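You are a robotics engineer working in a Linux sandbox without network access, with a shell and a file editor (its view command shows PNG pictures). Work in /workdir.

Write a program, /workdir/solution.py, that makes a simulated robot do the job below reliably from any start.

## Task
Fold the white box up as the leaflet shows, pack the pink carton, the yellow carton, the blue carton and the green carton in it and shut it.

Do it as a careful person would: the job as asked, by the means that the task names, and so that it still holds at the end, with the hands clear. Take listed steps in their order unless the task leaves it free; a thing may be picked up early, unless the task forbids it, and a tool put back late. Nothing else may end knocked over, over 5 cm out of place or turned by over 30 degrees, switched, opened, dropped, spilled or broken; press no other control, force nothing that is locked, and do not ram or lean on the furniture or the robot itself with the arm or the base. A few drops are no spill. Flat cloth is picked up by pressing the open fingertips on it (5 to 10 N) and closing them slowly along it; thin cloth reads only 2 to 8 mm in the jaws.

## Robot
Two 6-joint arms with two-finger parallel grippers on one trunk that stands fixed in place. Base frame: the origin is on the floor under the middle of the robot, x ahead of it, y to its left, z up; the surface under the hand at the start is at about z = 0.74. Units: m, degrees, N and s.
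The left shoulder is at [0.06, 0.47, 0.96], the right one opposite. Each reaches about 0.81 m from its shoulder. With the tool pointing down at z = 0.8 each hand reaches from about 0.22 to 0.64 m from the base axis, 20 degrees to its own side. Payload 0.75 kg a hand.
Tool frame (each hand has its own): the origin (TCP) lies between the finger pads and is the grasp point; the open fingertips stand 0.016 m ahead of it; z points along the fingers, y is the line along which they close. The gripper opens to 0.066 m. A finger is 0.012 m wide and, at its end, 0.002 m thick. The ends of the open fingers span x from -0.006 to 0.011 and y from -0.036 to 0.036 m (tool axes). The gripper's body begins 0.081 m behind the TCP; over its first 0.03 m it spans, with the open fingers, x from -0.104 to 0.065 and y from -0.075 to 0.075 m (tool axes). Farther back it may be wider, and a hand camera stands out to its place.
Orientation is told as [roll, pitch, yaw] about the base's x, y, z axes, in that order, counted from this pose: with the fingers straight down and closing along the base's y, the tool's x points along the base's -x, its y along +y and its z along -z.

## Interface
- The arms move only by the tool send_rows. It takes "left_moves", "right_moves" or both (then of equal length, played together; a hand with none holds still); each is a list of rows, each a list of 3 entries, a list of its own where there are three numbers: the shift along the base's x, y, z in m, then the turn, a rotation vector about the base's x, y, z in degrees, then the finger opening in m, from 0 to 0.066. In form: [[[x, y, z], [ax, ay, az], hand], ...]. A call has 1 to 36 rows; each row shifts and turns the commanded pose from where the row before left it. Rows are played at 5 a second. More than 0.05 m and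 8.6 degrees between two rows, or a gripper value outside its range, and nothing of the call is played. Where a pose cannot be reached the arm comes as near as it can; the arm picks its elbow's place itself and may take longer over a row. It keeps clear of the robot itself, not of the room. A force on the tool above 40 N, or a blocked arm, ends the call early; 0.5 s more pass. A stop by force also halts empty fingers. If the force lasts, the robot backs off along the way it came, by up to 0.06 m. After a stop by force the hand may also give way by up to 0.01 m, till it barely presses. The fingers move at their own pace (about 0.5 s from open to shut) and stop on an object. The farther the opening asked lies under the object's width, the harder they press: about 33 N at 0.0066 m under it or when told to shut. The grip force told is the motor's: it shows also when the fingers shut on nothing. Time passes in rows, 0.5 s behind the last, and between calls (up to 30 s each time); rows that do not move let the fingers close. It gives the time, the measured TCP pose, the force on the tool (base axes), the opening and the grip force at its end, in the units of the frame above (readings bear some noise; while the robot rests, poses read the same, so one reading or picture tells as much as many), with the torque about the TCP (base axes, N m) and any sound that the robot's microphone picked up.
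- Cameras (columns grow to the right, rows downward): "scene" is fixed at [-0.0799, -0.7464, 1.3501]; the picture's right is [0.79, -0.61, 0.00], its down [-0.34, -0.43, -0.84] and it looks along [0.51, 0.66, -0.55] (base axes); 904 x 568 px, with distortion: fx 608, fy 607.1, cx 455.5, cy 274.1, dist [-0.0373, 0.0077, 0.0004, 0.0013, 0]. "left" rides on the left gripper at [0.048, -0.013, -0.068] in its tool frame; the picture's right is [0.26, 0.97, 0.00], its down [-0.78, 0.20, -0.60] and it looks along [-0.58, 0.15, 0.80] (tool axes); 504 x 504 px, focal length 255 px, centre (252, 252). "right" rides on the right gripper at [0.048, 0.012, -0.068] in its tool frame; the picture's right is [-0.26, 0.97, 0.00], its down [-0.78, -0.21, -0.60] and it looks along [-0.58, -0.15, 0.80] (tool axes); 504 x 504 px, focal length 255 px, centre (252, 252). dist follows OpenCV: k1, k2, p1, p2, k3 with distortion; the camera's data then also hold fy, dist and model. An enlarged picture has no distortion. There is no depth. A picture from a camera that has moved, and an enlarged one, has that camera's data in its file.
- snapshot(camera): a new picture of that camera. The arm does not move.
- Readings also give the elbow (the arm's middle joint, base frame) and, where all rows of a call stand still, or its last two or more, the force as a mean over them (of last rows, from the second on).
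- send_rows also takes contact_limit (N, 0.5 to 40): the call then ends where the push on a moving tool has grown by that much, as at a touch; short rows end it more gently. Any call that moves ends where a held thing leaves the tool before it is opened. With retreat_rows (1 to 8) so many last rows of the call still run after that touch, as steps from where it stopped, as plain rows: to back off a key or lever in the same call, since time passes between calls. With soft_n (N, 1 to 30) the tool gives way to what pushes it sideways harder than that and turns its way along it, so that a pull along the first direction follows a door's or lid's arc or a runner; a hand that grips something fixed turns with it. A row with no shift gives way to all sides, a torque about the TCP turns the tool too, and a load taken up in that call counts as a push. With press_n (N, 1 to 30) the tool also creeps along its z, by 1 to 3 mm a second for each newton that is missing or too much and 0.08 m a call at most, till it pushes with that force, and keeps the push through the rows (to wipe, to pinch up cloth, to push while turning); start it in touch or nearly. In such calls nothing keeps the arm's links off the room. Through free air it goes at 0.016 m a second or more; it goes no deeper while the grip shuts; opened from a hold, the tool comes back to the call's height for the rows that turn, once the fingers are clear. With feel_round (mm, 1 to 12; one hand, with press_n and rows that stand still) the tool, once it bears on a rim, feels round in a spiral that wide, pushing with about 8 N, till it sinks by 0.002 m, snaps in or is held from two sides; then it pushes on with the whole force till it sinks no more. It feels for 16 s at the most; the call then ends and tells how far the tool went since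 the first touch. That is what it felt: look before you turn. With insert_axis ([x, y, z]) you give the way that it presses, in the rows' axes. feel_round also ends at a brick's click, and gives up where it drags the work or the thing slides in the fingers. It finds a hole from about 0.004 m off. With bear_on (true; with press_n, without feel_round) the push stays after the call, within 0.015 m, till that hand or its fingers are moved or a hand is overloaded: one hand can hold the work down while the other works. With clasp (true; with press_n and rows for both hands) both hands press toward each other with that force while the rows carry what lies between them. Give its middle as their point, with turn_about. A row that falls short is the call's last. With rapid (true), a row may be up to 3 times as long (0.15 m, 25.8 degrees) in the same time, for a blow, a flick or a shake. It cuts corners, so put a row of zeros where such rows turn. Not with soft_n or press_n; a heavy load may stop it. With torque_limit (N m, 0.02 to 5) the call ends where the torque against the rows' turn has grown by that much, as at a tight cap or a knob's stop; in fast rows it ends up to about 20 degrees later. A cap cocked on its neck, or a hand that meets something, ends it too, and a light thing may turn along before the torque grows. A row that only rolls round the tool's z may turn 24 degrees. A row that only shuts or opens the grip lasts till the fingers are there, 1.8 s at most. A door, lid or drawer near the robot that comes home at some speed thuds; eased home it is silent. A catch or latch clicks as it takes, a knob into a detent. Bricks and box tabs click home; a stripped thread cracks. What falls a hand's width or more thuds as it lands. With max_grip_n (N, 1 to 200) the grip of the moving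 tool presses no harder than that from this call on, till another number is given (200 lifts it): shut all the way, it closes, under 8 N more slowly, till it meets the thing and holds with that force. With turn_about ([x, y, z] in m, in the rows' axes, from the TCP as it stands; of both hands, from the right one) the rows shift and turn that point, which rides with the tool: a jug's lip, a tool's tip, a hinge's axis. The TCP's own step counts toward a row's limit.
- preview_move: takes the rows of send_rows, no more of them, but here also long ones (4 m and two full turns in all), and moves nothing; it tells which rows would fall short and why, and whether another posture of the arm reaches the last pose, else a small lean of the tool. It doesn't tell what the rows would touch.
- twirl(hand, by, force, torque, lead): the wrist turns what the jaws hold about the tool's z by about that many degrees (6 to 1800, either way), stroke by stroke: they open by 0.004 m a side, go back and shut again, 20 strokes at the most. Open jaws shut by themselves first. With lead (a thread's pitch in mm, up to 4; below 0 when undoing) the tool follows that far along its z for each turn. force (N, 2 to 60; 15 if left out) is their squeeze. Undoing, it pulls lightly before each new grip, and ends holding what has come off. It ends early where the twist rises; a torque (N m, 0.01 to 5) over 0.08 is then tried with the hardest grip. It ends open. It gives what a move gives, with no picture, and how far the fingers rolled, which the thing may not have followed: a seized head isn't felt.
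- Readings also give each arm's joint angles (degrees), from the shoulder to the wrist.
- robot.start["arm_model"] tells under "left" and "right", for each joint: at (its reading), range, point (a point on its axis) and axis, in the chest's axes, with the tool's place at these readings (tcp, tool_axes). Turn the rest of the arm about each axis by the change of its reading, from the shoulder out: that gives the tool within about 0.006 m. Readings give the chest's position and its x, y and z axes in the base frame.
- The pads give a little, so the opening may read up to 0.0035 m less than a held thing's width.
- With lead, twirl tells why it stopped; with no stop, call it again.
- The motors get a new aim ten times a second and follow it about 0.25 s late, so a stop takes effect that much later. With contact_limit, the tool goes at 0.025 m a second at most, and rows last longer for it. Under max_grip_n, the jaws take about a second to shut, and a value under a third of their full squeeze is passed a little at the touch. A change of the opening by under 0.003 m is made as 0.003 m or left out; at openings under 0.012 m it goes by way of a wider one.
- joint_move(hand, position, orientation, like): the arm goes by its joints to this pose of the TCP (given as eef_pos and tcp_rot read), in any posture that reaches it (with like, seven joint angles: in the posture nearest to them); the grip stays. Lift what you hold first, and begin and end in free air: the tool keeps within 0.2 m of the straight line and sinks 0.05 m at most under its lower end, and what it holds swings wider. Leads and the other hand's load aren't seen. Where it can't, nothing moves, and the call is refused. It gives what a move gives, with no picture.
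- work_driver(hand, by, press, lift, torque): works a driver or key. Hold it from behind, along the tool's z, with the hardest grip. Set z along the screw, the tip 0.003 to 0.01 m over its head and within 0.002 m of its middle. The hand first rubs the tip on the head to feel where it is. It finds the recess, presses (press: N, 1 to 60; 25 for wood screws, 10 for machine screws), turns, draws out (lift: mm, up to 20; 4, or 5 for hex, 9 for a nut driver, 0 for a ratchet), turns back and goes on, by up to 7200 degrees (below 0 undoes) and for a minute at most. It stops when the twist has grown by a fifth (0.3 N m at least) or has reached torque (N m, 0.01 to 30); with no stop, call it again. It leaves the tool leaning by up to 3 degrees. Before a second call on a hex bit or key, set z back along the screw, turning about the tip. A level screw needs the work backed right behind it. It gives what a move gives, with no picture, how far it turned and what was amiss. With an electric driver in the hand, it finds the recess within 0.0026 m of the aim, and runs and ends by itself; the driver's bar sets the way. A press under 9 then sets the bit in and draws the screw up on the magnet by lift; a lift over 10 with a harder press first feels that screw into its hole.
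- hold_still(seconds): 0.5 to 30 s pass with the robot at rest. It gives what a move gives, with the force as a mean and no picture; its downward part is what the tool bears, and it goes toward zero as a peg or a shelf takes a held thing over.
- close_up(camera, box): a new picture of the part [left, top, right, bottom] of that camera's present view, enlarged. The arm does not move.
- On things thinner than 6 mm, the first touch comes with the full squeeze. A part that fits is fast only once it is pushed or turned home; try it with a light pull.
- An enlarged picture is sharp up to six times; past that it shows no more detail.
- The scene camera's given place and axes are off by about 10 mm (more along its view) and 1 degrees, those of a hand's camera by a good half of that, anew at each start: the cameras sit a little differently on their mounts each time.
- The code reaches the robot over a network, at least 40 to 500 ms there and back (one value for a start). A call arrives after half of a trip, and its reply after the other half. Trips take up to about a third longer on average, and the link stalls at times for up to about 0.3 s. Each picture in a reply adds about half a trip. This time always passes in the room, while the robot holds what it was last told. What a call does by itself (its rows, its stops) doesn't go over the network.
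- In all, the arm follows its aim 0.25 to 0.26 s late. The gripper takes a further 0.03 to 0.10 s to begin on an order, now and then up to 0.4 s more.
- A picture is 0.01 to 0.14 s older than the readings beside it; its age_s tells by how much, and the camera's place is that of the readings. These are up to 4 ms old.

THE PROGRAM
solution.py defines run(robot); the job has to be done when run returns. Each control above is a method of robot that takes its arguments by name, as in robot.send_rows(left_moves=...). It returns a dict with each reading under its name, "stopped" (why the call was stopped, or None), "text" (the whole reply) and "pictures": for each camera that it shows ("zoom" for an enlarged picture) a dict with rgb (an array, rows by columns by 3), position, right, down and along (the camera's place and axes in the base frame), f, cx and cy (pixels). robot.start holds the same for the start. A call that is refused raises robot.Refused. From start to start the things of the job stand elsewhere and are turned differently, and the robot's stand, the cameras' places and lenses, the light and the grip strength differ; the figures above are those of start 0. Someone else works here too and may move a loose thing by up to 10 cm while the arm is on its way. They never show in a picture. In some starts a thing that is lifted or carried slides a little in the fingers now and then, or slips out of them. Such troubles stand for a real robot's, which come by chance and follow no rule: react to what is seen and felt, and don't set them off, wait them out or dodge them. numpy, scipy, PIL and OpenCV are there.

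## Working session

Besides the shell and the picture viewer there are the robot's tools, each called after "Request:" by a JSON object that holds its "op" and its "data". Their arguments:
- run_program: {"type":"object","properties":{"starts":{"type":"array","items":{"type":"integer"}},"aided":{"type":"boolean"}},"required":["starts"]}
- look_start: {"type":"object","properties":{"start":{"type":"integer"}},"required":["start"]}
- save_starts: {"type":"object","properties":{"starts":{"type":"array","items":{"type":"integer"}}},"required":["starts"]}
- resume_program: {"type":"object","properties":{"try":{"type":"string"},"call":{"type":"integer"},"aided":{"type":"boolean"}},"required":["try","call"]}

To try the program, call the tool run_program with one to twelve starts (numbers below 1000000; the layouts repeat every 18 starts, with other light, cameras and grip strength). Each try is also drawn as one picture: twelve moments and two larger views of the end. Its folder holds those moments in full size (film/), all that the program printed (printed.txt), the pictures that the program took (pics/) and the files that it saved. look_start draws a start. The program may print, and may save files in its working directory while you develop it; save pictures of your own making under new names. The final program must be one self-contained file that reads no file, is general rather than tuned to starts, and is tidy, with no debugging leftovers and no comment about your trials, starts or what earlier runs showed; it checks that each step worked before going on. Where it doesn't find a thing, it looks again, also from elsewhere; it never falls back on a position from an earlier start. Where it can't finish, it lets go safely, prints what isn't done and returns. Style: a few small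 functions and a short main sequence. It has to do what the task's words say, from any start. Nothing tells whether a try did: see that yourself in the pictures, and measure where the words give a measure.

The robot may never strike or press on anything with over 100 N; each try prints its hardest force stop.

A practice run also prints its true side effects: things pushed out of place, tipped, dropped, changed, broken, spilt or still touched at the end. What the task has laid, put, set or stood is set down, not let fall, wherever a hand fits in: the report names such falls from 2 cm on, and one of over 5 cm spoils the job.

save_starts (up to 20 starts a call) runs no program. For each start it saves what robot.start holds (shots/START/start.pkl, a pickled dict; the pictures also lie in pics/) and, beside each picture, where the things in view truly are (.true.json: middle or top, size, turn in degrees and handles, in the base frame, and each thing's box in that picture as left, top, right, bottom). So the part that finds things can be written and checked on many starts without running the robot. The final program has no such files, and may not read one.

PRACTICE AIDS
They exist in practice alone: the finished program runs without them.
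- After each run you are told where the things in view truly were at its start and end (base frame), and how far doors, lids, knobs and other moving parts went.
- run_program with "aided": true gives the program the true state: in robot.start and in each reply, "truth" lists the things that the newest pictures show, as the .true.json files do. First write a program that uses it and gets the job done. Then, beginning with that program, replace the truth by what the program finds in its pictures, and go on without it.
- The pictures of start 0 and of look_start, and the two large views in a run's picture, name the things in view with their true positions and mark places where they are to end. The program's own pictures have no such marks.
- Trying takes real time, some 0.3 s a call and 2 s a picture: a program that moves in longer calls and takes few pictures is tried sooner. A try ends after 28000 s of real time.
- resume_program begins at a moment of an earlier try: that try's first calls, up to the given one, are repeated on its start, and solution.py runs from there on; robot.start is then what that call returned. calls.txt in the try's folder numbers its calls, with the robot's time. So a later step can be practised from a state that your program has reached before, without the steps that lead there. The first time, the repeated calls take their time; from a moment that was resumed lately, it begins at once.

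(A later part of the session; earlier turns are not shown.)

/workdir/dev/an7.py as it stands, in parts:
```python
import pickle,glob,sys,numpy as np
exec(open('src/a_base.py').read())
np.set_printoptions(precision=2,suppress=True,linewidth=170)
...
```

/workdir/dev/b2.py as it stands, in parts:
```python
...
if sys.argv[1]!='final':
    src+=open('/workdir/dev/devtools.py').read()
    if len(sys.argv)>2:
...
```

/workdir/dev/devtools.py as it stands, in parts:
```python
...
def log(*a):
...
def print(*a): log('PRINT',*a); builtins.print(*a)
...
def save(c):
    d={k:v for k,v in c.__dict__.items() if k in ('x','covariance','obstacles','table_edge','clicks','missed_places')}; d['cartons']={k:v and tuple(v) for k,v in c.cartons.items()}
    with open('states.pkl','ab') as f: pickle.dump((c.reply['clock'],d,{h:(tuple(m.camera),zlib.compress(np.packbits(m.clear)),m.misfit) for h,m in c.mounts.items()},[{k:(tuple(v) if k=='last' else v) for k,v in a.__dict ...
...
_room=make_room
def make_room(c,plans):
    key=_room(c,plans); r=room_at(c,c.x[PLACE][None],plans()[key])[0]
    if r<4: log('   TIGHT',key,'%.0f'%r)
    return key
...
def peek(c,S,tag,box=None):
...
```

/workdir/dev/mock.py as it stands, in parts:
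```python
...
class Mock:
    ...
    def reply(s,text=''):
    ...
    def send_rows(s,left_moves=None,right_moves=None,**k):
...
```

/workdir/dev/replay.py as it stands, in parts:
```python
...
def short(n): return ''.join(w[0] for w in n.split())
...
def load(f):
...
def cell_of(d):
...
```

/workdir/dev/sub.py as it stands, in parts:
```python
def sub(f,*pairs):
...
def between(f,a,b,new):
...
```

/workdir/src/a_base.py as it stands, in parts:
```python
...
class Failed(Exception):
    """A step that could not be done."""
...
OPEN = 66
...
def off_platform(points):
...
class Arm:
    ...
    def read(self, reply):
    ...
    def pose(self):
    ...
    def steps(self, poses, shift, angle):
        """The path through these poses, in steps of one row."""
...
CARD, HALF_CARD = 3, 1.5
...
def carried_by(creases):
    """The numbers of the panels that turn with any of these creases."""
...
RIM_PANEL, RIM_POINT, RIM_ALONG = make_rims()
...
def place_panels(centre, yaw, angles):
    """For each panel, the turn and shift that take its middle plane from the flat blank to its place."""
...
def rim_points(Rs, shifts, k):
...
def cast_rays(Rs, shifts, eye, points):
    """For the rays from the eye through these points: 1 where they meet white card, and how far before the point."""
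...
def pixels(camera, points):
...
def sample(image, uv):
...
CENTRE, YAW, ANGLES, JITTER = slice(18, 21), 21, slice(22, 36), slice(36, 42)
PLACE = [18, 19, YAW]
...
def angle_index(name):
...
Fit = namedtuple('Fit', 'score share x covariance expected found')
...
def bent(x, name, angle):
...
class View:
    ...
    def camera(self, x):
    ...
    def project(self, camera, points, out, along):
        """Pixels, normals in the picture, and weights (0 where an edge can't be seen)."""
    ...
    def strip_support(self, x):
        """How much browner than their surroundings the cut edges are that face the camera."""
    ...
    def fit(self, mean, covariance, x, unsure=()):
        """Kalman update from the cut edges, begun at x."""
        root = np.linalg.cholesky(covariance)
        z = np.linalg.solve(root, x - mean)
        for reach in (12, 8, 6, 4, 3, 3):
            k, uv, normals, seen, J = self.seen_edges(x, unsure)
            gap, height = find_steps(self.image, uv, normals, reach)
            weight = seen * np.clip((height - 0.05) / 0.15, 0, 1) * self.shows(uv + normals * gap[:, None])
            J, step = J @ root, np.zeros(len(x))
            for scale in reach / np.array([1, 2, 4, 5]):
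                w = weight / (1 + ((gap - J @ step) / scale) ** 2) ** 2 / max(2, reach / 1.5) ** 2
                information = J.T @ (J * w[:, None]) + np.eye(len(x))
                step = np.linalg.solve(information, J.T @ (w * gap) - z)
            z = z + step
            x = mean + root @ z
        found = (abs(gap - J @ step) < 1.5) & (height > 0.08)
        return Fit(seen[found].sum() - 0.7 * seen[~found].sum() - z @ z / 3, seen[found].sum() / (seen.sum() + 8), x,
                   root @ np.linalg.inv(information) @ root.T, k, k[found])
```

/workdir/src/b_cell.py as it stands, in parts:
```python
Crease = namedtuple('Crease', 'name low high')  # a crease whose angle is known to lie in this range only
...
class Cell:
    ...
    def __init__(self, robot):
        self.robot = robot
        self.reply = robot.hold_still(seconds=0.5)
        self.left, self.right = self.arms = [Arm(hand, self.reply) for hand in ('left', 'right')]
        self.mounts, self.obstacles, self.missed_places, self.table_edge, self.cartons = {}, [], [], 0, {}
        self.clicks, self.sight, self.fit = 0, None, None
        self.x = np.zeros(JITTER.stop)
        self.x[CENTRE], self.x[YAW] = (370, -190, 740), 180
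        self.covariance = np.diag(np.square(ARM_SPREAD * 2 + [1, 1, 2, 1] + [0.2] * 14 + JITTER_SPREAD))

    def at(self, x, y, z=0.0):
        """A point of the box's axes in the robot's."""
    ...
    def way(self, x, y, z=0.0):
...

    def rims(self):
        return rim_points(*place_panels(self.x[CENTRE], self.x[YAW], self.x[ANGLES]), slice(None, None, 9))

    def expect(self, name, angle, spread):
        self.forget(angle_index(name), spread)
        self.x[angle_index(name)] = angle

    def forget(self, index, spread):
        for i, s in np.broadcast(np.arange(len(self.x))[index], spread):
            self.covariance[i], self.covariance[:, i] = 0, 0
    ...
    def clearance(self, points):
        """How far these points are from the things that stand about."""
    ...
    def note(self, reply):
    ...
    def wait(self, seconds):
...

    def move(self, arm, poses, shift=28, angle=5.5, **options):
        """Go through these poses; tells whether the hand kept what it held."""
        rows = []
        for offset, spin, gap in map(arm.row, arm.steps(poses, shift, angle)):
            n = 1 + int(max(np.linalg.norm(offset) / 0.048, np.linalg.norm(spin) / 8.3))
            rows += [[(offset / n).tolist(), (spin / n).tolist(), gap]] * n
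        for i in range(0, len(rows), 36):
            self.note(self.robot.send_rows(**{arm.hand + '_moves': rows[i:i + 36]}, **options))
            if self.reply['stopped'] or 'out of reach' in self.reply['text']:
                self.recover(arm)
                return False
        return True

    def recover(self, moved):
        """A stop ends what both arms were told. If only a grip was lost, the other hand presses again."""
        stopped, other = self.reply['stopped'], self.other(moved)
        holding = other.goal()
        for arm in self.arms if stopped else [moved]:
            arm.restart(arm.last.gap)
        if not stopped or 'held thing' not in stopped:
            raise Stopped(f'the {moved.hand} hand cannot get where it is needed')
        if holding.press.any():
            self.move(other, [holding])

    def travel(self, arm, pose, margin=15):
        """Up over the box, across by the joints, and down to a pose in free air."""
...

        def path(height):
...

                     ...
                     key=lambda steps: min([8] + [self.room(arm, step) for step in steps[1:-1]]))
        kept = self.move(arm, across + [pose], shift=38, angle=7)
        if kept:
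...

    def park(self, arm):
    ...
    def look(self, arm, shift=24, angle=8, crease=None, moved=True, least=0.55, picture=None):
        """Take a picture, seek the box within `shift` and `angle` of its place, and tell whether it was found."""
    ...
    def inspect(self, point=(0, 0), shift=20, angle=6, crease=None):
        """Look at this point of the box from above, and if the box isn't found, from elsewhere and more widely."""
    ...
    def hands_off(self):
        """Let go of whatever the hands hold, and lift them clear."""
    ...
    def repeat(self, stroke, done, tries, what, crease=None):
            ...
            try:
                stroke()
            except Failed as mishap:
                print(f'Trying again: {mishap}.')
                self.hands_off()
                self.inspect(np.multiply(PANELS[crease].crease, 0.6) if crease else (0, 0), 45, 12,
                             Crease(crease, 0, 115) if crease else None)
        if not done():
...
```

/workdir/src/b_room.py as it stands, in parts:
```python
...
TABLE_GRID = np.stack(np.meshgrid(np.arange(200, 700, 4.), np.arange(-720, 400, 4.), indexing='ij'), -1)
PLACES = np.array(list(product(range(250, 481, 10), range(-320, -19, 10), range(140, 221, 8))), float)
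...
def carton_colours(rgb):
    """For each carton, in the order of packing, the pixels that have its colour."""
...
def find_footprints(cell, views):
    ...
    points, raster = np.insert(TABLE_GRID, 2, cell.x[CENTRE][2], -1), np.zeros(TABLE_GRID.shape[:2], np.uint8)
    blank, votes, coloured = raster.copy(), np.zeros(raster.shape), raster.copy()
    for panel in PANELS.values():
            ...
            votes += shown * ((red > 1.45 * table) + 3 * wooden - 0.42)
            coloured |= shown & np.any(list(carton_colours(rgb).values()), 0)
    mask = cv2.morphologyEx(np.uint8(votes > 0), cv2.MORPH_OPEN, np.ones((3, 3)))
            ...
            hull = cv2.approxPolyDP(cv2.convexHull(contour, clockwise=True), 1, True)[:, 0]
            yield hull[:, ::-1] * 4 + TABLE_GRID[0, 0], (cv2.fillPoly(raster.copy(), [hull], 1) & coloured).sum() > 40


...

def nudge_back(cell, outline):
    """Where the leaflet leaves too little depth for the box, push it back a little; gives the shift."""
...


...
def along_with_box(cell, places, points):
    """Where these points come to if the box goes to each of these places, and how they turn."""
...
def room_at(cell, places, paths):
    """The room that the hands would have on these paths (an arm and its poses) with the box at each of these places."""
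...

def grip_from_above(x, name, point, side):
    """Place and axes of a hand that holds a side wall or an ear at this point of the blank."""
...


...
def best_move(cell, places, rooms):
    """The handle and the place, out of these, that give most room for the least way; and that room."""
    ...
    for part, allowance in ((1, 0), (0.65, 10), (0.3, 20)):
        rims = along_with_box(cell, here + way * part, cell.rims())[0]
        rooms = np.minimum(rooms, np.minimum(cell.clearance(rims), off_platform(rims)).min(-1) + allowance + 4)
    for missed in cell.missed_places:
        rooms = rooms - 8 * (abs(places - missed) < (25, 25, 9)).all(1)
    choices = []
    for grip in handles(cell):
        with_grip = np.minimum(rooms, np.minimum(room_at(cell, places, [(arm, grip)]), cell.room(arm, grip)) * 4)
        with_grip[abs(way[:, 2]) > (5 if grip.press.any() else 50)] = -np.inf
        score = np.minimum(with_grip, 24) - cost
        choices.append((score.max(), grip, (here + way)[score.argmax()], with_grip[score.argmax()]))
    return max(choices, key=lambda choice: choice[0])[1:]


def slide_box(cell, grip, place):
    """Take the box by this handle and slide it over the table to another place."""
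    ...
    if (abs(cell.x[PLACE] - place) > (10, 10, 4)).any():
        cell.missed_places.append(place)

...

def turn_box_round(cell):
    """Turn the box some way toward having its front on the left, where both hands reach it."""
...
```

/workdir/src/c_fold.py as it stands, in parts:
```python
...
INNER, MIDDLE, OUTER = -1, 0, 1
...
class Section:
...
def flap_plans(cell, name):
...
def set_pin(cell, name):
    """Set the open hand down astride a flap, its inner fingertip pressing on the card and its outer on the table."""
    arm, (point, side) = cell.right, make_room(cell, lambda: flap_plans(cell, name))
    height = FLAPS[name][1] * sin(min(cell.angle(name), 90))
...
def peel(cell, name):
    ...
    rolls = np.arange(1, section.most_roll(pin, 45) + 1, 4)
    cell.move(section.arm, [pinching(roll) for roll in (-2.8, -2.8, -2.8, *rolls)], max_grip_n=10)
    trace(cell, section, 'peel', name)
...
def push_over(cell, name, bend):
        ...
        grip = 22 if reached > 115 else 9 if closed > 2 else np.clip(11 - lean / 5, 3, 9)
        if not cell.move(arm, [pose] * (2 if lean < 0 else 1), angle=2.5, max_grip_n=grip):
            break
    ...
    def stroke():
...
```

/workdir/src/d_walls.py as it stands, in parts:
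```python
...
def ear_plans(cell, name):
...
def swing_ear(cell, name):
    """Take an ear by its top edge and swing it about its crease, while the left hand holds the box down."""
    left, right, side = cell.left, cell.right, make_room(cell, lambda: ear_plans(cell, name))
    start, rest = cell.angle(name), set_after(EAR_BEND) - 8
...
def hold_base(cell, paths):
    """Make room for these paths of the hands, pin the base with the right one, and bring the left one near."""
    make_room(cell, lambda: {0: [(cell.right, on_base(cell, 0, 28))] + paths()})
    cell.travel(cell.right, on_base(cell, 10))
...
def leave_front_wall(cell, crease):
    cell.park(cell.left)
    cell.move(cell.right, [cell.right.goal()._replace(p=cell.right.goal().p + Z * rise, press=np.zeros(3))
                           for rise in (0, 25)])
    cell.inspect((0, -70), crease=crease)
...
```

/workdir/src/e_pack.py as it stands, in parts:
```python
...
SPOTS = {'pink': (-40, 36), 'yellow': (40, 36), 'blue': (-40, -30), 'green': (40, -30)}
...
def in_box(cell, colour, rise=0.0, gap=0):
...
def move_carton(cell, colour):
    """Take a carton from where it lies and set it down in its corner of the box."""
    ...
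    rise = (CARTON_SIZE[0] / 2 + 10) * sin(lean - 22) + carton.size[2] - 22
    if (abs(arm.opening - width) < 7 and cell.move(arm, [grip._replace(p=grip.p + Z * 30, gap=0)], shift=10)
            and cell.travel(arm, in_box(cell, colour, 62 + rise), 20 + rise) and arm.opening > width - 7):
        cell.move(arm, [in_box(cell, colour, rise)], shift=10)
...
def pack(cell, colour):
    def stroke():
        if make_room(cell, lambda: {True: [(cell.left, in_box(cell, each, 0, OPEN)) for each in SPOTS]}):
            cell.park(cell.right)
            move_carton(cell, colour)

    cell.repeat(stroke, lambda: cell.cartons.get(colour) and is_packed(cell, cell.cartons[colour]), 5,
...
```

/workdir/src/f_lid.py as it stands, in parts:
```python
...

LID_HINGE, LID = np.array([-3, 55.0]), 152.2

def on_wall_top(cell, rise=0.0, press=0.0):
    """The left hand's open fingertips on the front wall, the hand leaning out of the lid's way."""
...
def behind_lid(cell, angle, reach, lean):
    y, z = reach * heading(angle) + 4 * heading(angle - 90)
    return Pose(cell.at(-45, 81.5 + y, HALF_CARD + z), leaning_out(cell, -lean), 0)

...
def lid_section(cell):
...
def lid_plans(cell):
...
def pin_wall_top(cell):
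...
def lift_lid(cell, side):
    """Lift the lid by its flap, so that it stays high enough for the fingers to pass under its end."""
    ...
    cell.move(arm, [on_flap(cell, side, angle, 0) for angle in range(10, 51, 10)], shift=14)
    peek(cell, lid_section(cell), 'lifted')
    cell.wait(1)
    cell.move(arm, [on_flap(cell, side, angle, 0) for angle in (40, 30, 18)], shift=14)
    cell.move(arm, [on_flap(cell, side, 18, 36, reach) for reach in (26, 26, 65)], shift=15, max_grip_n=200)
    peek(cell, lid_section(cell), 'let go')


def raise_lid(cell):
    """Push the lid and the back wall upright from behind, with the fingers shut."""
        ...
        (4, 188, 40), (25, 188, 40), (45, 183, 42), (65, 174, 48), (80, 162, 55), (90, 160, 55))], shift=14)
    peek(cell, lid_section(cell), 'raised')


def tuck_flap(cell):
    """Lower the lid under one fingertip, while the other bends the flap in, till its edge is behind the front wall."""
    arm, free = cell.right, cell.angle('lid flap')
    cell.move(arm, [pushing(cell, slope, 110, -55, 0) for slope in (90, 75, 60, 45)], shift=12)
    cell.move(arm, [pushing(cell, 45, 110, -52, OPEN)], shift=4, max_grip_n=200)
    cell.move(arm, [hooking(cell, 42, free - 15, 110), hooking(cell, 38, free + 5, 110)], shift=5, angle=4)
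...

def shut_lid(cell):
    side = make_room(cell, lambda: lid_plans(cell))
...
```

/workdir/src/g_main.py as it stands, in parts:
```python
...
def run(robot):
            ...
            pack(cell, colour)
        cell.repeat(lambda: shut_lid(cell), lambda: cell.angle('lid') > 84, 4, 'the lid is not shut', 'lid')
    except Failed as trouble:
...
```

View /workdir/pics/s.png

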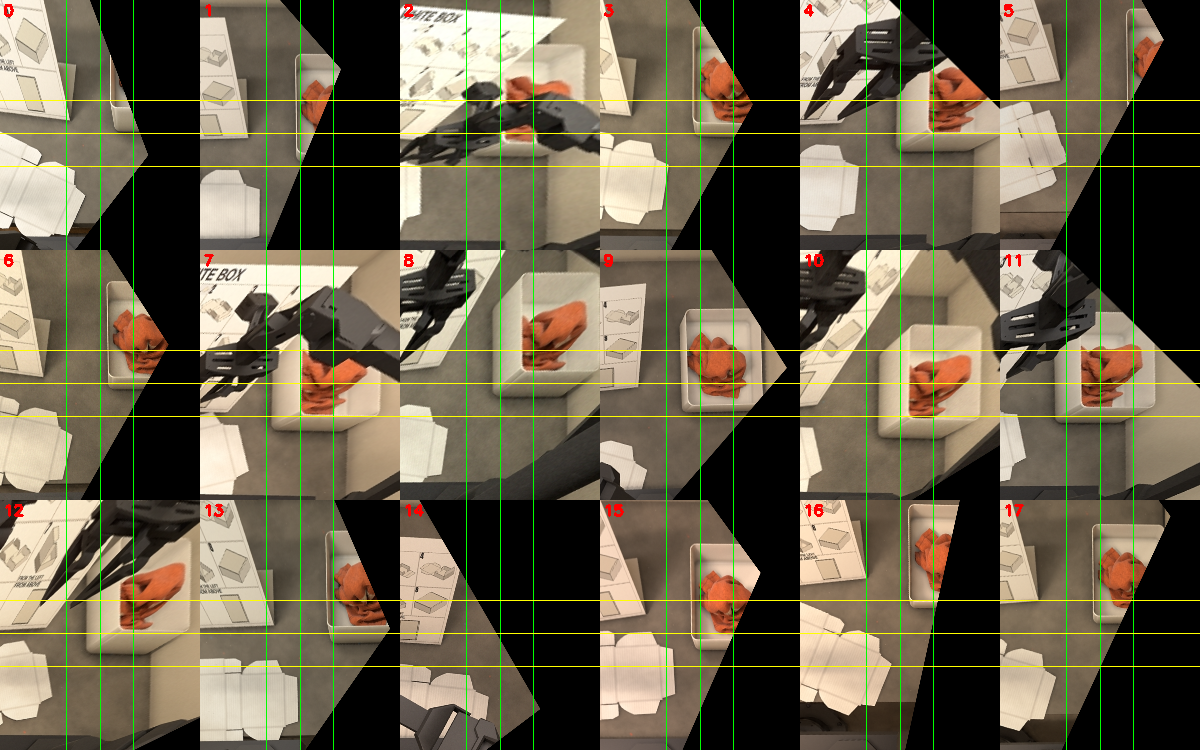

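```bash
cd /workdir && export OMP_NUM_THREADS=1 OPENBLAS_NUM_THREADS=1 && cat > dev/an31.py <<'E'
exec(open('/workdir/dev/replay.py').read().split("if __name__")[0])
def strips(self,x,name):
    camera, (Rs, shifts) = self.camera(x), place_panels(x[CENTRE], x[YAW], x[ANGLES])
    k = np.flatnonzero((RIM_POINT[:, 2] < 0)&np.isin(RIM_PANEL,carried_by([name])))
    normals = Rs[RIM_PANEL[k]][:, :, 2]
    points = rim_points(Rs, shifts, k) + normals * HALF_CARD
    white, before = cast_rays(Rs, shifts, camera.eye, points)
    along = np.einsum('nij,nj->ni', Rs[RIM_PANEL[k]], RIM_ALONG[k])
    uv, across, weight = self.project(camera, points, normals, along)
    width = abs(((pixels(camera, points + normals * CARD) - uv) * across).sum(1))
    beside = np.maximum(*(sample(self.brown, uv + across * (width[:, None] / 2 + 3) * side) for side in (1, -1)))
    m=(white == 0) & (abs(before) < 1) & (width > 1.2)&(weight>0)
    v=np.clip(sample(self.brown, uv) - beside,0,.15)[m]
    return m.sum(), v.mean() if m.any() else 0
for run in sys.argv[1:]:
  for f in sorted(glob.glob(run+'/look*.pkl')):
    d=pickle.load(open(f,'rb'))
    if not(d['k'].get('crease') or len(d['a'])>2 and d['a'][2]): continue
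    d=load(f); c=cell_of(d); cr=d['k']['crease']; n=cr.name; t=d['T'].get(n,{}).get('now'); i=angle_index(n)
    if t is None or t<40: continue
    view=d['view']; fits=[]; of=view.fit
    def fit(m,cov,x,unsure=()):
        r=of(m,cov,x,unsure)
        if not unsure: fits.append(r)
        return r
    view.fit=fit
    ok=c.look(None,*d['a'],**d['k'])
    P=carried_by([n]); s=''
    for F in sorted(fits,key=lambda F:-F.score)[:3]:
        s+=' | %+3.0f s%3.0f %d/%d st%.1f %d:%.2f'%(F.x[i]-t,F.score,np.isin(RIM_PANEL[F.found],P).sum(),np.isin(RIM_PANEL[F.expected],P).sum(),view.strip_support(F.x),*strips(view,F.x,n))
    print(run[5:8]+run[14:],f[-7:-4],short(n),'%.0f'%t,'ok' if ok else 'F',s,flush=True)
E
(python3 dev/an31.py runs/079_start5 runs/079_start7 runs/079_start9 runs/077_start7 runs/077_start0 > /tmp/a1.txt &  python3 dev/an31.py runs/079_start15 runs/077_start15 runs/077_start12 > /tmp/a2.txt; wait); cat /tmp/a1.txt /tmp/a2.txt | wc -l; cat /tmp/a1.txt /tmp/a2.txt | sort -k3,3 | cut -c1-120 | awk 'NR%1==0' | head -130
```

```text
105
0770 062 fw 41 ok  |  +1 s228 83/97 st8.8 20:0.15 |  +1 s228 83/97 st8.8 20:0.15 | -39 s118 4/56 st5.8 17:0.00
0770 066 fw 54 ok  | +18 s111 14/17 st6.8 17:0.00 |  +4 s111 18/30 st8.6 17:0.11 | +44 s 48 10/71 st6.6 17:0.01
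0770 069 fw 90 ok  |  -0 s128 33/44 st4.4 14:0.09 | -36 s 72 2/23 st3.4 20:0.00 | -26 s 69 1/40 st3.5 20:0.00
0770 070 fw 90 ok  |  +1 s123 21/27 st4.3 14:0.08 | -36 s 76 3/25 st3.3 20:0.00 | -36 s 76 3/25 st3.3 20:0.00
07712 052 fw 41 ok  |  +0 s217 77/96 st9.7 26:0.11 | +16 s175 79/107 st6.2 17:0.02 | -25 s127 9/51 st7.2 17:0.00
07712 056 fw 52 ok  |  +5 s134 18/30 st10.0 15:0.12 | +24 s130 10/15 st8.2 15:0.00 | +49 s 76 7/58 st8.2 18:0.02
07712 058 fw 52 ok  | +11 s130 18/26 st9.6 15:0.12 | +22 s129 13/16 st7.9 16:0.00 | -46 s102 3/27 st8.1 0:0.00
07712 060 fw 52 ok  | +21 s125 13/16 st8.2 16:0.01 | +10 s122 18/28 st10.0 16:0.12 | +46 s 71 10/69 st8.2 18:0.02
07712 065 fw 90 ok  |  -2 s105 51/60 st2.7 0:0.00 | -33 s 16 2/54 st3.1 0:0.00 | -20 s 14 3/52 st3.2 0:0.00
07712 066 fw 90 ok  |  -2 s101 52/61 st2.8 0:0.00 | -21 s 22 3/52 st3.0 0:0.00 | -26 s 21 1/53 st2.9 0:0.00
07715 058 fw 40 ok  |  +1 s167 70/87 st6.4 17:0.15 |  +1 s127 50/84 st5.9 17:0.12 | -12 s 72 17/99 st4.0 17:0.01
07715 062 fw 52 ok  | +11 s108 15/27 st8.0 16:0.10 | +22 s 96 6/15 st6.4 15:0.01 | +47 s 58 9/62 st6.3 17:0.00
07715 064 fw 52 ok  | +10 s116 14/26 st8.4 15:0.10 | +20 s107 7/15 st7.0 15:0.01 | -22 s 95 4/28 st6.9 14:0.00
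07715 069 fw 90 ok  |  +1 s146 33/33 st5.6 0:0.00 | -26 s 76 0/20 st5.4 0:0.00 | -26 s 76 0/20 st5.4 0:0.00
07715 070 fw 90 ok  |  -3 s111 54/55 st3.2 0:0.00
07915 058 fw 40 ok  |  +0 s209 90/94 st7.8 19:0.15 |  +0 s190 78/94 st8.0 19:0.15 | -13 s 85 16/102 st5.1 19:0.00
07915 063 fw 52 ok  |  +1 s151 31/33 st4.1 24:0.02 |  +1 s148 32/43 st3.8 24:0.00 | +42 s 97 1/10 st3.8 13:0.01
07915 066 fw 90 ok  |  -2 s116 58/60 st2.2 0:0.00 | -26 s 14 0/53 st1.6 0:0.00 | -26 s 13 0/53 st1.6 0:0.00
07915 067 fw 90 ok  |  -2 s118 59/60 st2.8 0:0.00
0797 069 fw 90 ok  |  -0 s126 52/59 st7.7 0:0.00 | -26 s 38 0/31 st7.0 0:0.00 | -26 s 36 0/31 st7.0 0:0.00
0797 070 fw 90 ok  |  -0 s132 53/61 st7.8 0:0.00 | -26 s 32 0/39 st7.8 0:0.00 | -26 s 31 0/39 st7.8 0:0.00
0770 058 iw 64 ok  |  +2 s154 26/26 st5.1 20:0.15
07712 048 iw 58 ok  |  -0 s192 38/38 st9.5 20:0.15 | +16 s179 17/17 st6.5 20:0.00
07715 052 iw 64 ok  |  +3 s137 28/32 st3.6 20:0.15 |  +3 s137 28/32 st3.6 20:0.15
07915 052 iw 62 ok  |  +1 s124 37/38 st7.3 20:0.14 |  +1 s124 37/38 st7.3 20:0.14 | +22 s108 17/17 st4.5 20:0.00
0797 054 iw 68 ok  |  -0 s124 38/38 st8.1 20:0.15 | +17 s102 14/16 st5.2 20:0.00
0797 108 l 93 ok  |  +1 s161 28/33 st3.1 8:0.00 | -73 s109 16/101 st2.6 26:0.00 | -59 s 97 11/74 st2.5 2:0.00
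0770 048 lbe 88 ok  |  -0 s125 28/30 st7.4 18:0.15 | -40 s 87 1/14 st5.2 11:0.00 | -41 s 87 1/14 st5.2 11:0.00
07712 040 lbe 88 ok  |  +0 s121 19/19 st7.4 18:0.10 | -31 s 93 3/17 st5.8 11:0.01 | -31 s 93 3/17 st5.8 11:0.01
07715 042 lbe 88 ok  |  +0 s123 30/31 st6.4 18:0.11 | -49 s 86 3/15 st4.7 11:0.00 | -49 s 86 3/15 st4.7 11:0.00
07915 042 lbe 88 ok  |  +0 s114 20/21 st6.3 18:0.09 |  +0 s114 20/21 st6.3 18:0.09 | -60 s 79 2/14 st4.7 11:0.01
0797 042 lbe 89 ok  |  -0 s115 19/20 st6.4 11:0.15 | -64 s 80 2/16 st4.8 11:0.01 | -89 s 79 1/15 st4.8 11:0.00
0770 098 lf 43 ok  |  -2 s199 39/47 st11.6 36:0.11 |  -2 s199 39/47 st11.6 36:0.11 |  -2 s199 39/47 st11.6 36:0.11
0770 100 lf 70 ok  |  -1 s213 43/47 st13.4 39:0.13 |  -1 s213 43/47 st13.4 39:0.13 | +26 s168 13/36 st8.2 39:0.00
07712 098 lf 72 ok  |  -1 s225 41/47 st11.3 39:0.14 |  -1 s225 41/47 st11.4 39:0.14 | +23 s179 8/35 st6.1 39:0.00
07715 104 lf 72 ok  |  -1 s 93 33/33 st8.1 25:0.04 |  -1 s 93 33/33 st8.1 25:0.04
07915 089 lf 69 ok  |  -0 s105 32/32 st7.6 23:0.03 |  -0 s105 32/32 st7.6 23:0.03 |  -0 s105 32/32 st7.6 23:0.03
0797 088 lf 71 ok  |  +0 s128 37/37 st9.0 29:0.06 |  +0 s128 37/37 st9.0 29:0.06 |  +0 s128 37/37 st9.0 29:0.06
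0770 042 lfe 88 ok  |  +1 s104 27/31 st6.9 18:0.15 | -43 s 70 1/16 st4.7 18:0.00 | -30 s 67 1/29 st4.7 18:0.00
07712 034 lfe 87 ok  |  +0 s105 23/31 st7.0 18:0.14 | -29 s 81 1/17 st5.0 11:0.00 | +19 s 81 5/28 st5.2 18:0.01
07715 036 lfe 86 ok  |  +1 s104 23/31 st6.1 18:0.12 |  +1 s104 23/31 st6.1 18:0.12 | +17 s 77 4/28 st4.9 18:0.02
07915 036 lfe 88 ok  |  +1 s102 13/21 st6.2 18:0.10 | -29 s 80 1/18 st4.8 11:0.00 | +17 s 78 5/29 st5.0 18:0.02
0797 036 lfe 90 ok  |  +2 s100 21/21 st6.7 18:0.15 | -47 s 79 2/18 st5.0 11:0.00 | -47 s 79 2/18 st5.0 11:0.00
0770 080 llw 64 ok  |  -0 s125 33/34 st7.1 26:0.14 |  -0 s125 33/34 st7.1 26:0.14 | +24 s118 22/23 st3.9 26:0.00
0770 082 llw 92 ok  |  +0 s135 45/45 st6.9 26:0.14
07712 076 llw 64 ok  |  -1 s119 22/26 st6.3 26:0.14 |  -1 s119 22/26 st6.3 26:0.14
07712 078 llw 89 ok  |  -0 s110 73/75 st3.5 26:0.14
07712 080 llw 99 ok  |  -1 s 94 27/30 st4.3 26:0.14 |  -1 s 94 27/30 st4.3 26:0.14
07715 086 llw 69 ok  |  -3 s117 20/23 st5.5 26:0.12 |  -3 s117 20/23 st5.5 26:0.12 |  -3 s117 20/23 st5.5 26:0.12
07715 088 llw 88 ok  |  +0 s123 23/23 st6.7 26:0.13 |  +0 s121 23/23 st6.7 26:0.13
07715 090 llw 100 ok  |  -1 s 96 29/30 st4.5 26:0.14 |  -1 s 96 29/30 st4.5 26:0.14
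07915 071 llw 43 ok  |  -1 s158 34/34 st5.3 23:0.14 |  -1 s158 34/34 st5.3 23:0.14
07915 073 llw 88 ok  |  -1 s165 64/80 st4.7 26:0.12 |  -1 s165 64/80 st4.7 26:0.12 | -20 s146 22/26 st1.7 26:0.00
07915 075 llw 99 ok  |  -1 s101 13/14 st4.0 14:0.13
0797 074 llw 85 ok  |  -1 s194 69/79 st8.6 26:0.14 |  -1 s194 69/79 st8.6 26:0.14 | -12 s154 19/26 st5.1 26:0.00
0797 076 llw 99 ok  |  -1 s131 32/47 st7.4 32:0.14 |  -1 s131 32/47 st7.4 32:0.14
0770 028 ls 61 ok  |  +1 s143 46/46 st0.2 0:0.00 |  +1 s143 46/46 st0.2 0:0.00 | -40 s135 41/52 st0.2 0:0.00
0770 030 ls 76 ok  |  -0 s181 17/17 st2.5 17:0.15 |  -0 s181 17/17 st2.5 17:0.15 |  -0 s181 17/17 st2.5 17:0.15
07712 020 ls 42 ok  |  +0 s152 61/61 st4.1 49:0.11 |  +0 s152 61/61 st4.1 49:0.11
07712 022 ls 70 ok  |  +0 s143 62/63 st5.4 60:0.13 |  +0 s143 62/63 st5.4 60:0.13
07712 024 ls 78 ok  |  -1 s186 20/21 st3.5 20:0.15 |  -1 s186 20/21 st3.5 20:0.15 | +25 s173 20/41 st0.5 30:0.01
07715 022 ls 68 ok  |  -0 s140 52/52 st5.0 47:0.13 |  -0 s140 52/52 st5.0 47:0.13 | +16 s 68 2/54 st-0.8 48:0.00
07715 024 ls 79 ok  |  -1 s188 21/21 st2.7 21:0.15 | +25 s176 19/36 st-0.4 28:0.00
0777 022 ls 65 ok  |  -0 s129 62/62 st5.2 53:0.14 |  -0 s129 62/62 st5.2 53:0.14 | +15 s106 25/64 st-0.7 60:0.00
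0777 024 ls 79 ok  |  -0 s117 18/18 st2.4 17:0.14 | +24 s106 20/38 st-0.1 28:0.00
07915 018 ls 43 ok  |  -1 s117 54/54 st6.0 51:0.14 |  -1 s117 54/54 st6.0 51:0.14 |  -1 s117 54/54 st6.0 51:0.14
07915 020 ls 73 ok  |  +0 s 80 60/62 st6.7 53:0.15 |  +0 s 80 60/62 st6.7 53:0.15 | +14 s-16 1/53 st-1.0 53:0.00
07915 022 ls 81 ok  |  -0 s183 20/20 st2.6 20:0.15 |  -0 s181 20/20 st2.6 20:0.15 | +23 s169 20/36 st-0.4 28:0.00
0797 020 ls 75 ok  |  -0 s 77 59/62 st6.8 52:0.15 | +11 s 43 35/50 st-0.7 50:0.01 | +11 s 43 35/50 st-0.7 50:0.01
0797 022 ls 83 ok  |  -0 s 64 46/53 st6.1 51:0.14 |  -0 s 62 45/53 st6.1 51:0.14
0799 020 ls 76 ok  |  -0 s 92 63/64 st6.8 53:0.15 | +13 s  9 12/54 st-1.0 53:0.00 | -13 s -7 4/62 st-1.0 53:0.00
0799 022 ls 80 ok  |  -0 s 92 60/63 st6.8 53:0.15 | +11 s 23 16/54 st-0.8 53:0.01 | +11 s 23 16/54 st-0.8 53:0.01
0770 052 rbe 89 ok  |  +0 s191 21/21 st7.6 11:0.15 | -45 s157 2/20 st6.0 11:0.00 | -76 s153 2/15 st6.0 11:0.00
07712 042 rbe 90 ok  |  +0 s183 21/21 st7.8 11:0.15 | -49 s150 2/20 st6.2 11:0.00 | -77 s148 3/15 st6.2 11:0.00
07715 044 rbe 89 ok  |  +0 s173 21/21 st6.7 11:0.14 | -44 s140 2/20 st5.1 11:0.00 | -76 s136 2/15 st5.1 11:0.00
07915 044 rbe 89 ok  |  -0 s158 22/22 st6.6 11:0.13 |  -0 s158 22/22 st6.6 11:0.13 | -89 s129 6/14 st5.3 11:0.00
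0797 046 rbe 89 ok  |  -0 s176 21/22 st8.5 11:0.15 | -85 s145 5/15 st6.9 11:0.00 | -85 s145 5/15 st6.9 11:0.00
0770 046 rfe 89 ok  |  +1 s168 18/21 st7.9 11:0.14 |  +1 s168 18/21 st7.9 11:0.14 | -81 s136 4/11 st6.3 11:0.00
07712 038 rfe 89 ok  |  +1 s163 17/21 st8.0 11:0.14 | +15 s157 7/19 st6.7 11:0.02 | -82 s132 3/11 st6.5 11:0.00
07715 040 rfe 90 ok  |  +1 s167 18/21 st7.1 11:0.13 | -81 s137 4/11 st5.7 11:0.00 | +13 s137 5/19 st5.6 11:0.02
07915 040 rfe 89 ok  |  +1 s155 19/22 st7.9 11:0.13 | -85 s127 7/11 st6.4 11:0.00 | +14 s120 4/21 st6.4 11:0.01
0797 040 rfe 89 ok  |  +1 s172 16/20 st9.2 10:0.13 | -85 s148 8/11 st7.9 11:0.00 | +12 s143 6/21 st8.2 11:0.02
0770 092 rlw 88 ok  |  -0 s 93 48/91 st5.1 32:0.13 |  -0 s 93 48/91 st5.1 32:0.13 | -51 s 69 5/34 st2.0 29:0.01
0770 094 rlw 94 ok  |  -1 s120 31/32 st6.0 32:0.14 |  -1 s120 31/32 st6.0 32:0.14
07712 088 rlw 77 ok  |  -1 s112 67/89 st5.8 32:0.15 | -10 s 86 24/32 st2.4 32:0.01
07712 090 rlw 93 ok  |  -1 s116 33/33 st5.3 35:0.11 |  -1 s116 32/33 st5.3 35:0.11
07712 092 rlw 99 ok  |  -1 s153 52/76 st10.3 26:0.14 |  -1 s153 52/76 st10.3 26:0.14
07715 098 rlw 88 ok  |  -0 s122 47/78 st9.3 26:0.14 |  -0 s122 47/78 st9.3 26:0.14 | -13 s101 12/26 st5.7 26:0.00
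07715 100 rlw 99 ok  |  +0 s106 57/93 st5.5 32:0.14 |  +0 s106 57/93 st5.5 32:0.14 |  +0 s106 57/93 st5.5 32:0.14
07915 083 rlw 87 ok  |  -1 s119 49/78 st8.9 26:0.14 |  -1 s119 49/78 st8.9 26:0.14 | -13 s106 17/26 st5.4 26:0.00
07915 085 rlw 100 ok  |  -0 s120 65/91 st5.3 32:0.14 |  -0 s120 65/91 st5.3 32:0.14 | -12 s100 25/32 st1.5 32:0.00
0797 082 rlw 83 ok  |  -0 s140 50/56 st10.1 26:0.14 |  -0 s140 50/56 st10.1 26:0.14 |  -6 s115 20/26 st6.8 26:0.01
0797 084 rlw 97 ok  |  -1 s115 59/83 st6.0 32:0.15 |  -1 s115 59/83 st6.0 32:0.15 |  -1 s113 59/83 st6.0 32:0.15
0770 036 rs 73 ok  |  -0 s163 46/46 st5.7 44:0.15 | -21 s 92 7/52 st-0.8 43:0.00 | +11 s 75 20/101 st-0.8 45:0.00
0770 038 rs 79 ok  |  -0 s155 59/60 st7.4 52:0.15 |  -0 s155 59/60 st7.4 52:0.15 | +14 s 69 56/162 st-0.3 53:0.00
07712 032 rs 79 ok  |  -1 s207 127/166 st6.7 53:0.15 |  -1 s207 127/166 st6.7 53:0.15 | -42 s 67 5/69 st-0.9 53:0.00
07715 028 rs 41 ok  |  +1 s157 61/61 st4.3 53:0.10 |  +1 s157 61/61 st4.3 53:0.10
07715 030 rs 76 ok  |  -1 s129 90/137 st6.1 49:0.14 |  -1 s129 90/137 st6.1 49:0.14
07715 032 rs 77 ok  |  +0 s157 60/62 st8.0 53:0.15 | +13 s129 40/52 st0.3 53:0.00 | +13 s129 40/52 st0.3 53:0.00
07915 030 rs 76 ok  |  -1 s108 115/160 st6.4 53:0.15 |  -1 s107 115/161 st6.4 53:0.15 | -18 s-10 2/61 st-1.1 53:0.00
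07915 032 rs 82 ok  |  -0 s144 60/63 st8.1 53:0.15 |  -0 s142 60/63 st8.1 53:0.15 |  -0 s142 60/63 st8.1 53:0.15
0795 020 rs 70 ok  |  +0 s137 42/42 st4.4 36:0.15 |  +0 s137 42/42 st4.4 36:0.15 | +13 s 83 3/27 st-0.8 27:0.00
0795 022 rs 82 ok  | +21 s150 36/36 st0.5 38:0.00 |  -0 s150 35/35 st3.9 27:0.14
0797 032 rs 77 ok  |  -0 s136 59/59 st7.7 53:0.15 | -16 s 40 5/63 st0.1 53:0.00 | -29 s 36 3/63 st0.0 53:0.00
0797 034 rs 82 ok  |  +0 s137 51/52 st7.3 41:0.15 |  +7 s 59 1/46 st1.2 50:0.00 | +13 s 44 44/159 st1.0 50:0.00
```

```bash
cd /workdir && cp -r src src_v3 && grep -h "STOP" runs/079_*/log.txt runs/077_*/log.txt | cut -c1-110 | sed 's/t[0-9]*//; s/row [0-9]*/row N/' | sort | uniq -c | sort -rn | head -8; grep -h "^ear" runs/079_*/log.txt | cut -c1-120 | head -5; python3 - <<'E'
import sys; sys.path.insert(0,'dev'); from sub import *
sub('src/a_base.py',
"""        return Fit(seen[found].sum() - 0.7 * seen[~found].sum() - z @ z / 3, seen[found].sum() / (seen.sum() + 8), x,
                   root @ np.linalg.inv(information) @ root.T, k, k[found])""",
"""        score = seen[found].sum() - 0.7 * seen[~found].sum() - z @ z / 3 + 10 * self.strip_support(x)
        return Fit(score, seen[found].sum() / (seen.sum() + 8), x, root @ np.linalg.inv(information) @ root.T, k, k[found])""")
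sub('src/b_cell.py',
"self.mounts, self.obstacles, self.missed_places, self.table_edge","self.mounts, self.obstacles, self.bad_places, self.table_edge",
"""    def rims(self):
        return rim_points(*place_panels(self.x[CENTRE], self.x[YAW], self.x[ANGLES]), slice(None, None, 9))
""",
"""    def rims(self):
        return rim_points(*place_panels(self.x[CENTRE], self.x[YAW], self.x[ANGLES]), slice(None, None, 9))

    def sweep(self, crease):
        \"\"\"Points that the card passes when this crease is folded.\"\"\"
        k = np.flatnonzero(np.isin(RIM_PANEL, carried_by([crease])))[::9]
        return np.vstack([rim_points(*place_panels(x[CENTRE], x[YAW], x[ANGLES]), k)
                          for x in (bent(self.x, crease, angle) for angle in (15, 35, 60, 90))])
""")
between('src/b_cell.py',"    def move(self, arm","    def recover(",'''    def send(self, arm, steps, **options):
        """Send the rows for these steps; gives the steps that are left if the hand's grip on something is lost."""
        rows, owners = [], []
        for k, (offset, spin, gap) in enumerate(map(arm.row, steps)):
            n = 1 + int(max(np.linalg.norm(offset) / 0.048, np.linalg.norm(spin) / 8.3))
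            rows += [[(offset / n).tolist(), (spin / n).tolist(), gap]] * n
            owners += [k] * n
        for i in range(0, len(rows), 36):
            self.note(self.robot.send_rows(**{arm.hand + '_moves': rows[i:i + 36]}, **options))
            if self.reply['stopped'] or 'out of reach' in self.reply['text']:
                row = re.search(r'row (\\d+)', self.reply['stopped'] or '')
                self.recover(arm)
                return steps[owners[min(i + int(row[1]) - 1 if row else i, len(rows) - 1)]:]
        return []

    def move(self, arm, poses, shift=28, angle=5.5, carrying=False, **options):
        """Go through these poses; a hand that is carrying something stops if it loses it. Tells if it got through."""
        for _ in range(1 if carrying else 6):
            poses = self.send(arm, arm.steps(poses, shift, angle), **options)
            if not poses:
                return True
        return False

''')
sub('src/b_cell.py',
"""            self.move(other, [holding])
""","""            self.move(other, [holding] * 2)
""",
"def travel(self, arm, pose, margin=15):","def travel(self, arm, pose, margin=15, carrying=False):",
"kept = self.move(arm, across + [pose], shift=38, angle=7)","kept = self.move(arm, across + [pose], shift=38, angle=7, carrying=carrying)",
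"""            try:
                stroke()
            except Failed as mishap:
                print(f'Trying again: {mishap}.')
                self.hands_off()
""","""            before = crease and self.angle(crease)
            try:
                stroke()
                if crease and self.angle(crease) < min(before + 2, 70):
                    self.bad_places.append(self.x[PLACE])
            except Failed as mishap:
                print(f'Trying again: {mishap}.')
                self.bad_places.append(self.x[PLACE])
                self.hands_off()
""")
sub('src/b_room.py',
"""    blank, votes, coloured = raster.copy(), np.zeros(raster.shape), raster.copy()""",
"""    blank, votes, coloured = raster.copy(), np.zeros(raster.shape), np.zeros((4, *raster.shape), bool)""",
"coloured |= shown & np.any(list(carton_colours(rgb).values()), 0)","coloured |= shown & list(carton_colours(rgb).values())",
"""            yield hull[:, ::-1] * 4 + TABLE_GRID[0, 0], (cv2.fillPoly(raster.copy(), [hull], 1) & coloured).sum() > 40""",
"""            areas = (cv2.fillPoly(raster.copy(), [hull], 1) & coloured).sum((1, 2))
            yield hull[:, ::-1] * 4 + TABLE_GRID[0, 0], (areas > 15).sum() > 1""",
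"""def nudge_back(""",'''def unseen_corner(cell):
    """Planes round the table's far right corner, beyond the box, of which the cameras see too little to go there."""
    x, y, _ = cell.rims().T
    return [(-X, -400), (Y, y[x > 385].min(initial=-520) - 10), (Z, cell.x[CENTRE][2] + 125)]


def nudge_back(''',
"""    cell.park(cell.left)
    for outline, low in find_footprints""","""    cell.park(cell.left)
    cell.obstacles.append(unseen_corner(cell))
    for outline, low in find_footprints""",
"""def grip_from_above(""",'''def card_room(cell, places, points):
    """The room that these points of the card would have with the box at each of these places."""
    points = along_with_box(cell, places, points)[0]
    return np.minimum(cell.clearance(points), off_platform(points)).min(-1) + 4


def discounted(cell, places, rooms):
    """These rooms as far as they count: up to what is ample, and less where things went wrong before."""
    return np.minimum(rooms, 24) - sum(10 * (abs(places - bad) < (25, 25, 9)).all(1) for bad in cell.bad_places)


def grip_from_above(''',
"""        rims = along_with_box(cell, here + way * part, cell.rims())[0]
        rooms = np.minimum(rooms, np.minimum(cell.clearance(rims), off_platform(rims)).min(-1) + allowance + 4)
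    for missed in cell.missed_places:
        rooms = rooms - 8 * (abs(places - missed) < (25, 25, 9)).all(1)
""","""        rooms = np.minimum(rooms, card_room(cell, here + way * part, cell.rims()) + allowance)
""",
"""        with_grip[abs(way[:, 2]) > (5 if grip.press.any() else 50)] = -np.inf
        score = np.minimum(with_grip, 24) - cost
""","""        with_grip = np.where(abs(way[:, 2]) > (5 if grip.press.any() else 50), -np.inf, discounted(cell, places, with_grip))
        score = with_grip - cost
""",
"cell.missed_places.append(place)","cell.bad_places.append(place)")
between('src/b_room.py',"def make_room(","def turn_box_round(",'''def make_room(cell, plans, crease):
    """Choose among the plans for folding a crease; if there is no room for any, slide the box to where there is."""
    def rooms_at(places):
        for_card = card_room(cell, places, cell.sweep(crease))
        return {key: np.minimum(room_at(cell, places, paths), for_card) for key, paths in plans().items()}

    for moves in range(5):
        here = cell.x[PLACE][None]
        rooms = rooms_at(here)
        key = max(rooms, key=lambda key: min(rooms[key][0], 12))
        room = discounted(cell, here, rooms[key])[0]
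        if room > 4 or moves == 4:
            break
        grip, place, room_there = best_move(cell, PLACES, np.max(list(rooms_at(PLACES).values()), 0))
        if room_there < room + 5:
            break
        slide_box(cell, grip, place)
    return key


''')
sub('src/c_fold.py',
"make_room(cell, lambda: flap_plans(cell, name))","make_room(cell, lambda: flap_plans(cell, name), name)",
"(-2.8, -2.8, -2.8, *rolls)], max_grip_n=10)","(-2.8, -2.8, -2.8, *rolls)], carrying=True, max_grip_n=10)",
"angle=2.5, max_grip_n=grip)","angle=2.5, carrying=True, max_grip_n=grip)")
sub('src/d_walls.py',
"make_room(cell, lambda: ear_plans(cell, name))","make_room(cell, lambda: ear_plans(cell, name), name)",
"+ paths()})","+ paths()}, 'front wall')")
sub('src/e_pack.py',
"gap=0)], shift=10)\n            and cell.travel(arm, in_box(cell, colour, 62 + rise), 20 + rise) and",
"gap=0)], shift=10, carrying=True)\n            and cell.travel(arm, in_box(cell, colour, 62 + rise), 20 + rise, carrying=True) and",
"""        if make_room(cell, lambda: {True: [(cell.left, in_box(cell, each, 0, OPEN)) for each in SPOTS]}):
            cell.park(cell.right)
            move_carton(cell, colour)
""","""        make_room(cell, lambda: {0: [(cell.left, in_box(cell, each, 0, OPEN)) for each in SPOTS]}, 'back wall')
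        cell.park(cell.right)
        move_carton(cell, colour)
""")
sub('src/f_lid.py',
"cell.at(-45, 81.5 + y, HALF_CARD + z)","cell.at(45 - angle, 81.5 + y, HALF_CARD + z)",
"""    peek(cell, lid_section(cell), 'lifted')
    cell.wait(1)
""","""    peek(cell, lid_section(cell), 'lifted')
    cell.wait(1)
    if arm.opening < 0.8:
        raise Failed('the lid is not in the hand')
""",
"""    peek(cell, lid_section(cell), 'let go')
""","""    cell.expect('back wall', 14, 5)
    peek(cell, lid_section(cell), 'let go')
""",
"""    peek(cell, lid_section(cell), 'raised')
""","""    cell.expect('back wall', 52, 10)
    peek(cell, lid_section(cell), 'raised')
""",
"""    arm, free = cell.right, cell.angle('lid flap')
""","""    arm, free = cell.right, cell.angle('lid flap')
    cell.expect('lid', 45, 15)
""")
between('src/f_lid.py',"def shut_lid(",None,'''def check_lid(cell):
    """Look whether the lid is shut; if it isn't seen to be, it has sprung open."""
    sprung = {name: cell.angle(name) for name in ('back wall', 'lid', 'lid flap', 'left lid wing', 'right lid wing')}
    for name in sprung:
        cell.expect(name, 90, 3)
    try:
        cell.inspect((0, 0), crease=Crease('lid', 60, 96))
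    except Failed:
        cell.expect('lid', 45, 15)
    if cell.angle('lid') < LID_SHUT:
        for name, angle in sprung.items():
            cell.expect(name, angle, 10)


def shut_lid(cell):
    side = make_room(cell, lambda: lid_plans(cell), 'back wall')
    cell.park(cell.right)
    pin_wall_top(cell)
    if cell.angle('back wall') < 9:
        lift_lid(cell, side)
    raise_lid(cell)
    tuck_flap(cell)
    cell.move(cell.left, [on_wall_top(cell), on_wall_top(cell, 8), on_wall_top(cell)._replace(p=cell.at(58, -200, 150))])
    cell.wait(3)
    cell.move(cell.right, [lid_section(cell).pose(INNER, 95, z, -15, OPEN) for z in (65, 130)], shift=10)
    cell.park(cell.left)
    check_lid(cell)
''') if False else None
s=open('src/f_lid.py').read(); s=s[:s.index('def shut_lid(')]+'''def check_lid(cell):
    """Look whether the lid is shut; if it isn't seen to be, it has sprung open."""
    sprung = {name: cell.angle(name) for name in ('back wall', 'lid', 'lid flap', 'left lid wing', 'right lid wing')}
    for name in sprung:
        cell.expect(name, 90, 3)
    try:
        cell.inspect((0, 0), crease=Crease('lid', 60, 96))
        if cell.angle('lid') > LID_SHUT:
            return
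    except Failed:
        print('The lid is not seen to be shut.')
    for name, angle in sprung.items():
        cell.expect(name, angle, 10)


def shut_lid(cell):
    side = make_room(cell, lambda: lid_plans(cell), 'back wall')
    cell.park(cell.right)
    pin_wall_top(cell)
    if cell.angle('back wall') < 9:
        lift_lid(cell, side)
    raise_lid(cell)
    tuck_flap(cell)
    cell.move(cell.left, [on_wall_top(cell), on_wall_top(cell, 8), on_wall_top(cell)._replace(p=cell.at(58, -200, 150))])
    cell.wait(3)
    cell.move(cell.right, [lid_section(cell).pose(INNER, 95, z, -15, OPEN) for z in (65, 130)], shift=10)
    cell.park(cell.left)
    check_lid(cell)
'''
s=s.replace("LID_HINGE, LID = np.array([-3, 55.0]), 152.2","LID_HINGE, LID, LID_SHUT = np.array([-3, 55.0]), 152.2, 84")
open('src/f_lid.py','w').write(s)
sub('src/g_main.py',"cell.angle('lid') > 84, 4, 'the lid is not shut', 'lid')","cell.angle('lid') > LID_SHUT, 5, 'the lid is not shut', 'back wall')")
sub('dev/devtools.py',"'missed_places'","'bad_places'",
"""def make_room(c,plans):
    key=_room(c,plans); r=room_at(c,c.x[PLACE][None],plans()[key])[0]
    if r<4: log('   TIGHT',key,'%.0f'%r)""","""def make_room(c,plans,crease):
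    key=_room(c,plans,crease); r=room_at(c,c.x[PLACE][None],plans()[key])[0]; k=card_room(c,c.x[PLACE][None],c.sweep(crease))[0]
    if min(r,k)<4: log('   TIGHT',key,'%.0f %.0f'%(r,k))""")
E
cat dev/sub.py; python3 - <<'E'
import json,glob
T=json.load(open(glob.glob('/workdir/shots/9/pics/*scene*.true.json')[0]))
T=T if isinstance(T,list) else T.get('things',T)
for t in T:
    if 'white' not in t['name']: print({k:v for k,v in t.items() if k in('name','centre','size','yaw')})
E
```

```text
      1    STOP  stopped in row N (right hand): the held thing left the tool; the commanded [] r [ 491.8 -183.6  7
      1    STOP  stopped in row N (right hand): the held thing left the tool; the commanded [] r [ 425.8 -295.9  
      1    STOP  stopped in row N (right hand): the held thing left the tool; the commanded [] r [ 381.  -163.6  7
      1    STOP  stopped in row N (right hand): the held thing left the tool; the commanded [] r [ 297.7 -288.8 
      1    STOP  stopped in row N (right hand): the held thing left the tool; the commanded [] r [ 261.1 -203.3  
      1    STOP  stopped in row N (right hand): the held thing left the tool; the commanded  [] r [ 540.1 -183.9  7
      1    STOP  stopped in row N (right hand): the held thing left the tool; the commanded  [] r [ 461.  -184.7  
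      1    STOP  stopped in row N (right hand): the held thing left the tool; the commanded  [] r [ 392.9 -346.  
ear t332 err [-2.4  2.  -2.2] [ 0.4 -0.3 -1.5] F [-2.9 -0.6  1.5] 20.2 g 4.3/11 bw=-1.2 fw=0.2 iw=0.2 lfe=151.6 ls=82.3 
ear t390 err [ 3.3  0.8 -1.8] [ 0.  -0.1  0.4] F [ 3.2  0.6 -2.1] 17.4 g 3.5/12 bw=-0.6 fw=0.3 lfe=87.7 ls=80.4 rbe=-1.3
ear t431 err [ 0.3 -1.7  0. ] [ 0.2 -0.2  2.3] F [-3.9 -4.1  1.1] 17.6 g 4.3/12 lbe=152.3 lfe=87.7 ls=81.5 rfe=88.8 [ 40
ear t471 err [-0.2  2.6  0.9] [ 0.2 -0.3 -1.5] F [ 3.   5.  -2.9] 14.3 g 3.1/12 bw=-0.4 fw=-1.5 iw=1.0 lbe=87.8 lfe=87.7
ear t358 err [0.1 0.8 1.1] [ 0.1 -0.6 -0.9] F [-5.2 -0.8 -0.6] 18.4 g 3.0/10 bw=-0.3 fw=-0.6 iw=0.5 lbe=-2.7 lfe=156.4 l
def sub(f,*pairs):
    f='/workdir/'+f; s=open(f).read()
    for a,b in zip(pairs[::2],pairs[1::2]):
        assert s.count(a)==1,(f,a,s.count(a)); s=s.replace(a,b)
    open(f,'w').write(s)
def between(f,a,b,new):
    f='/workdir/'+f; s=open(f).read(); i=s.index(a); j=s.index(b,i+1) if b else len(s)
    open(f,'w').write(s[:i]+new+s[j:])
{'name': 'pink carton', 'centre': [0.518, 0.299, 0.76], 'size': [0.056, 0.038, 0.022], 'yaw': 118.0}
{'name': 'yellow carton', 'centre': [0.435, 0.316, 0.76], 'size': [0.056, 0.038, 0.022], 'yaw': 108.0}
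{'name': 'blue carton', 'centre': [0.394, 0.243, 0.76], 'size': [0.056, 0.038, 0.022], 'yaw': 111.0}
{'name': 'green carton', 'centre': [0.311, 0.261, 0.76], 'size': [0.056, 0.038, 0.022], 'yaw': 121.0}
{'name': 'order board', 'centre': [0.423, 0.284, 0.744], 'size': [0.16, 0.3, 0.009], 'yaw': 114.0}
```

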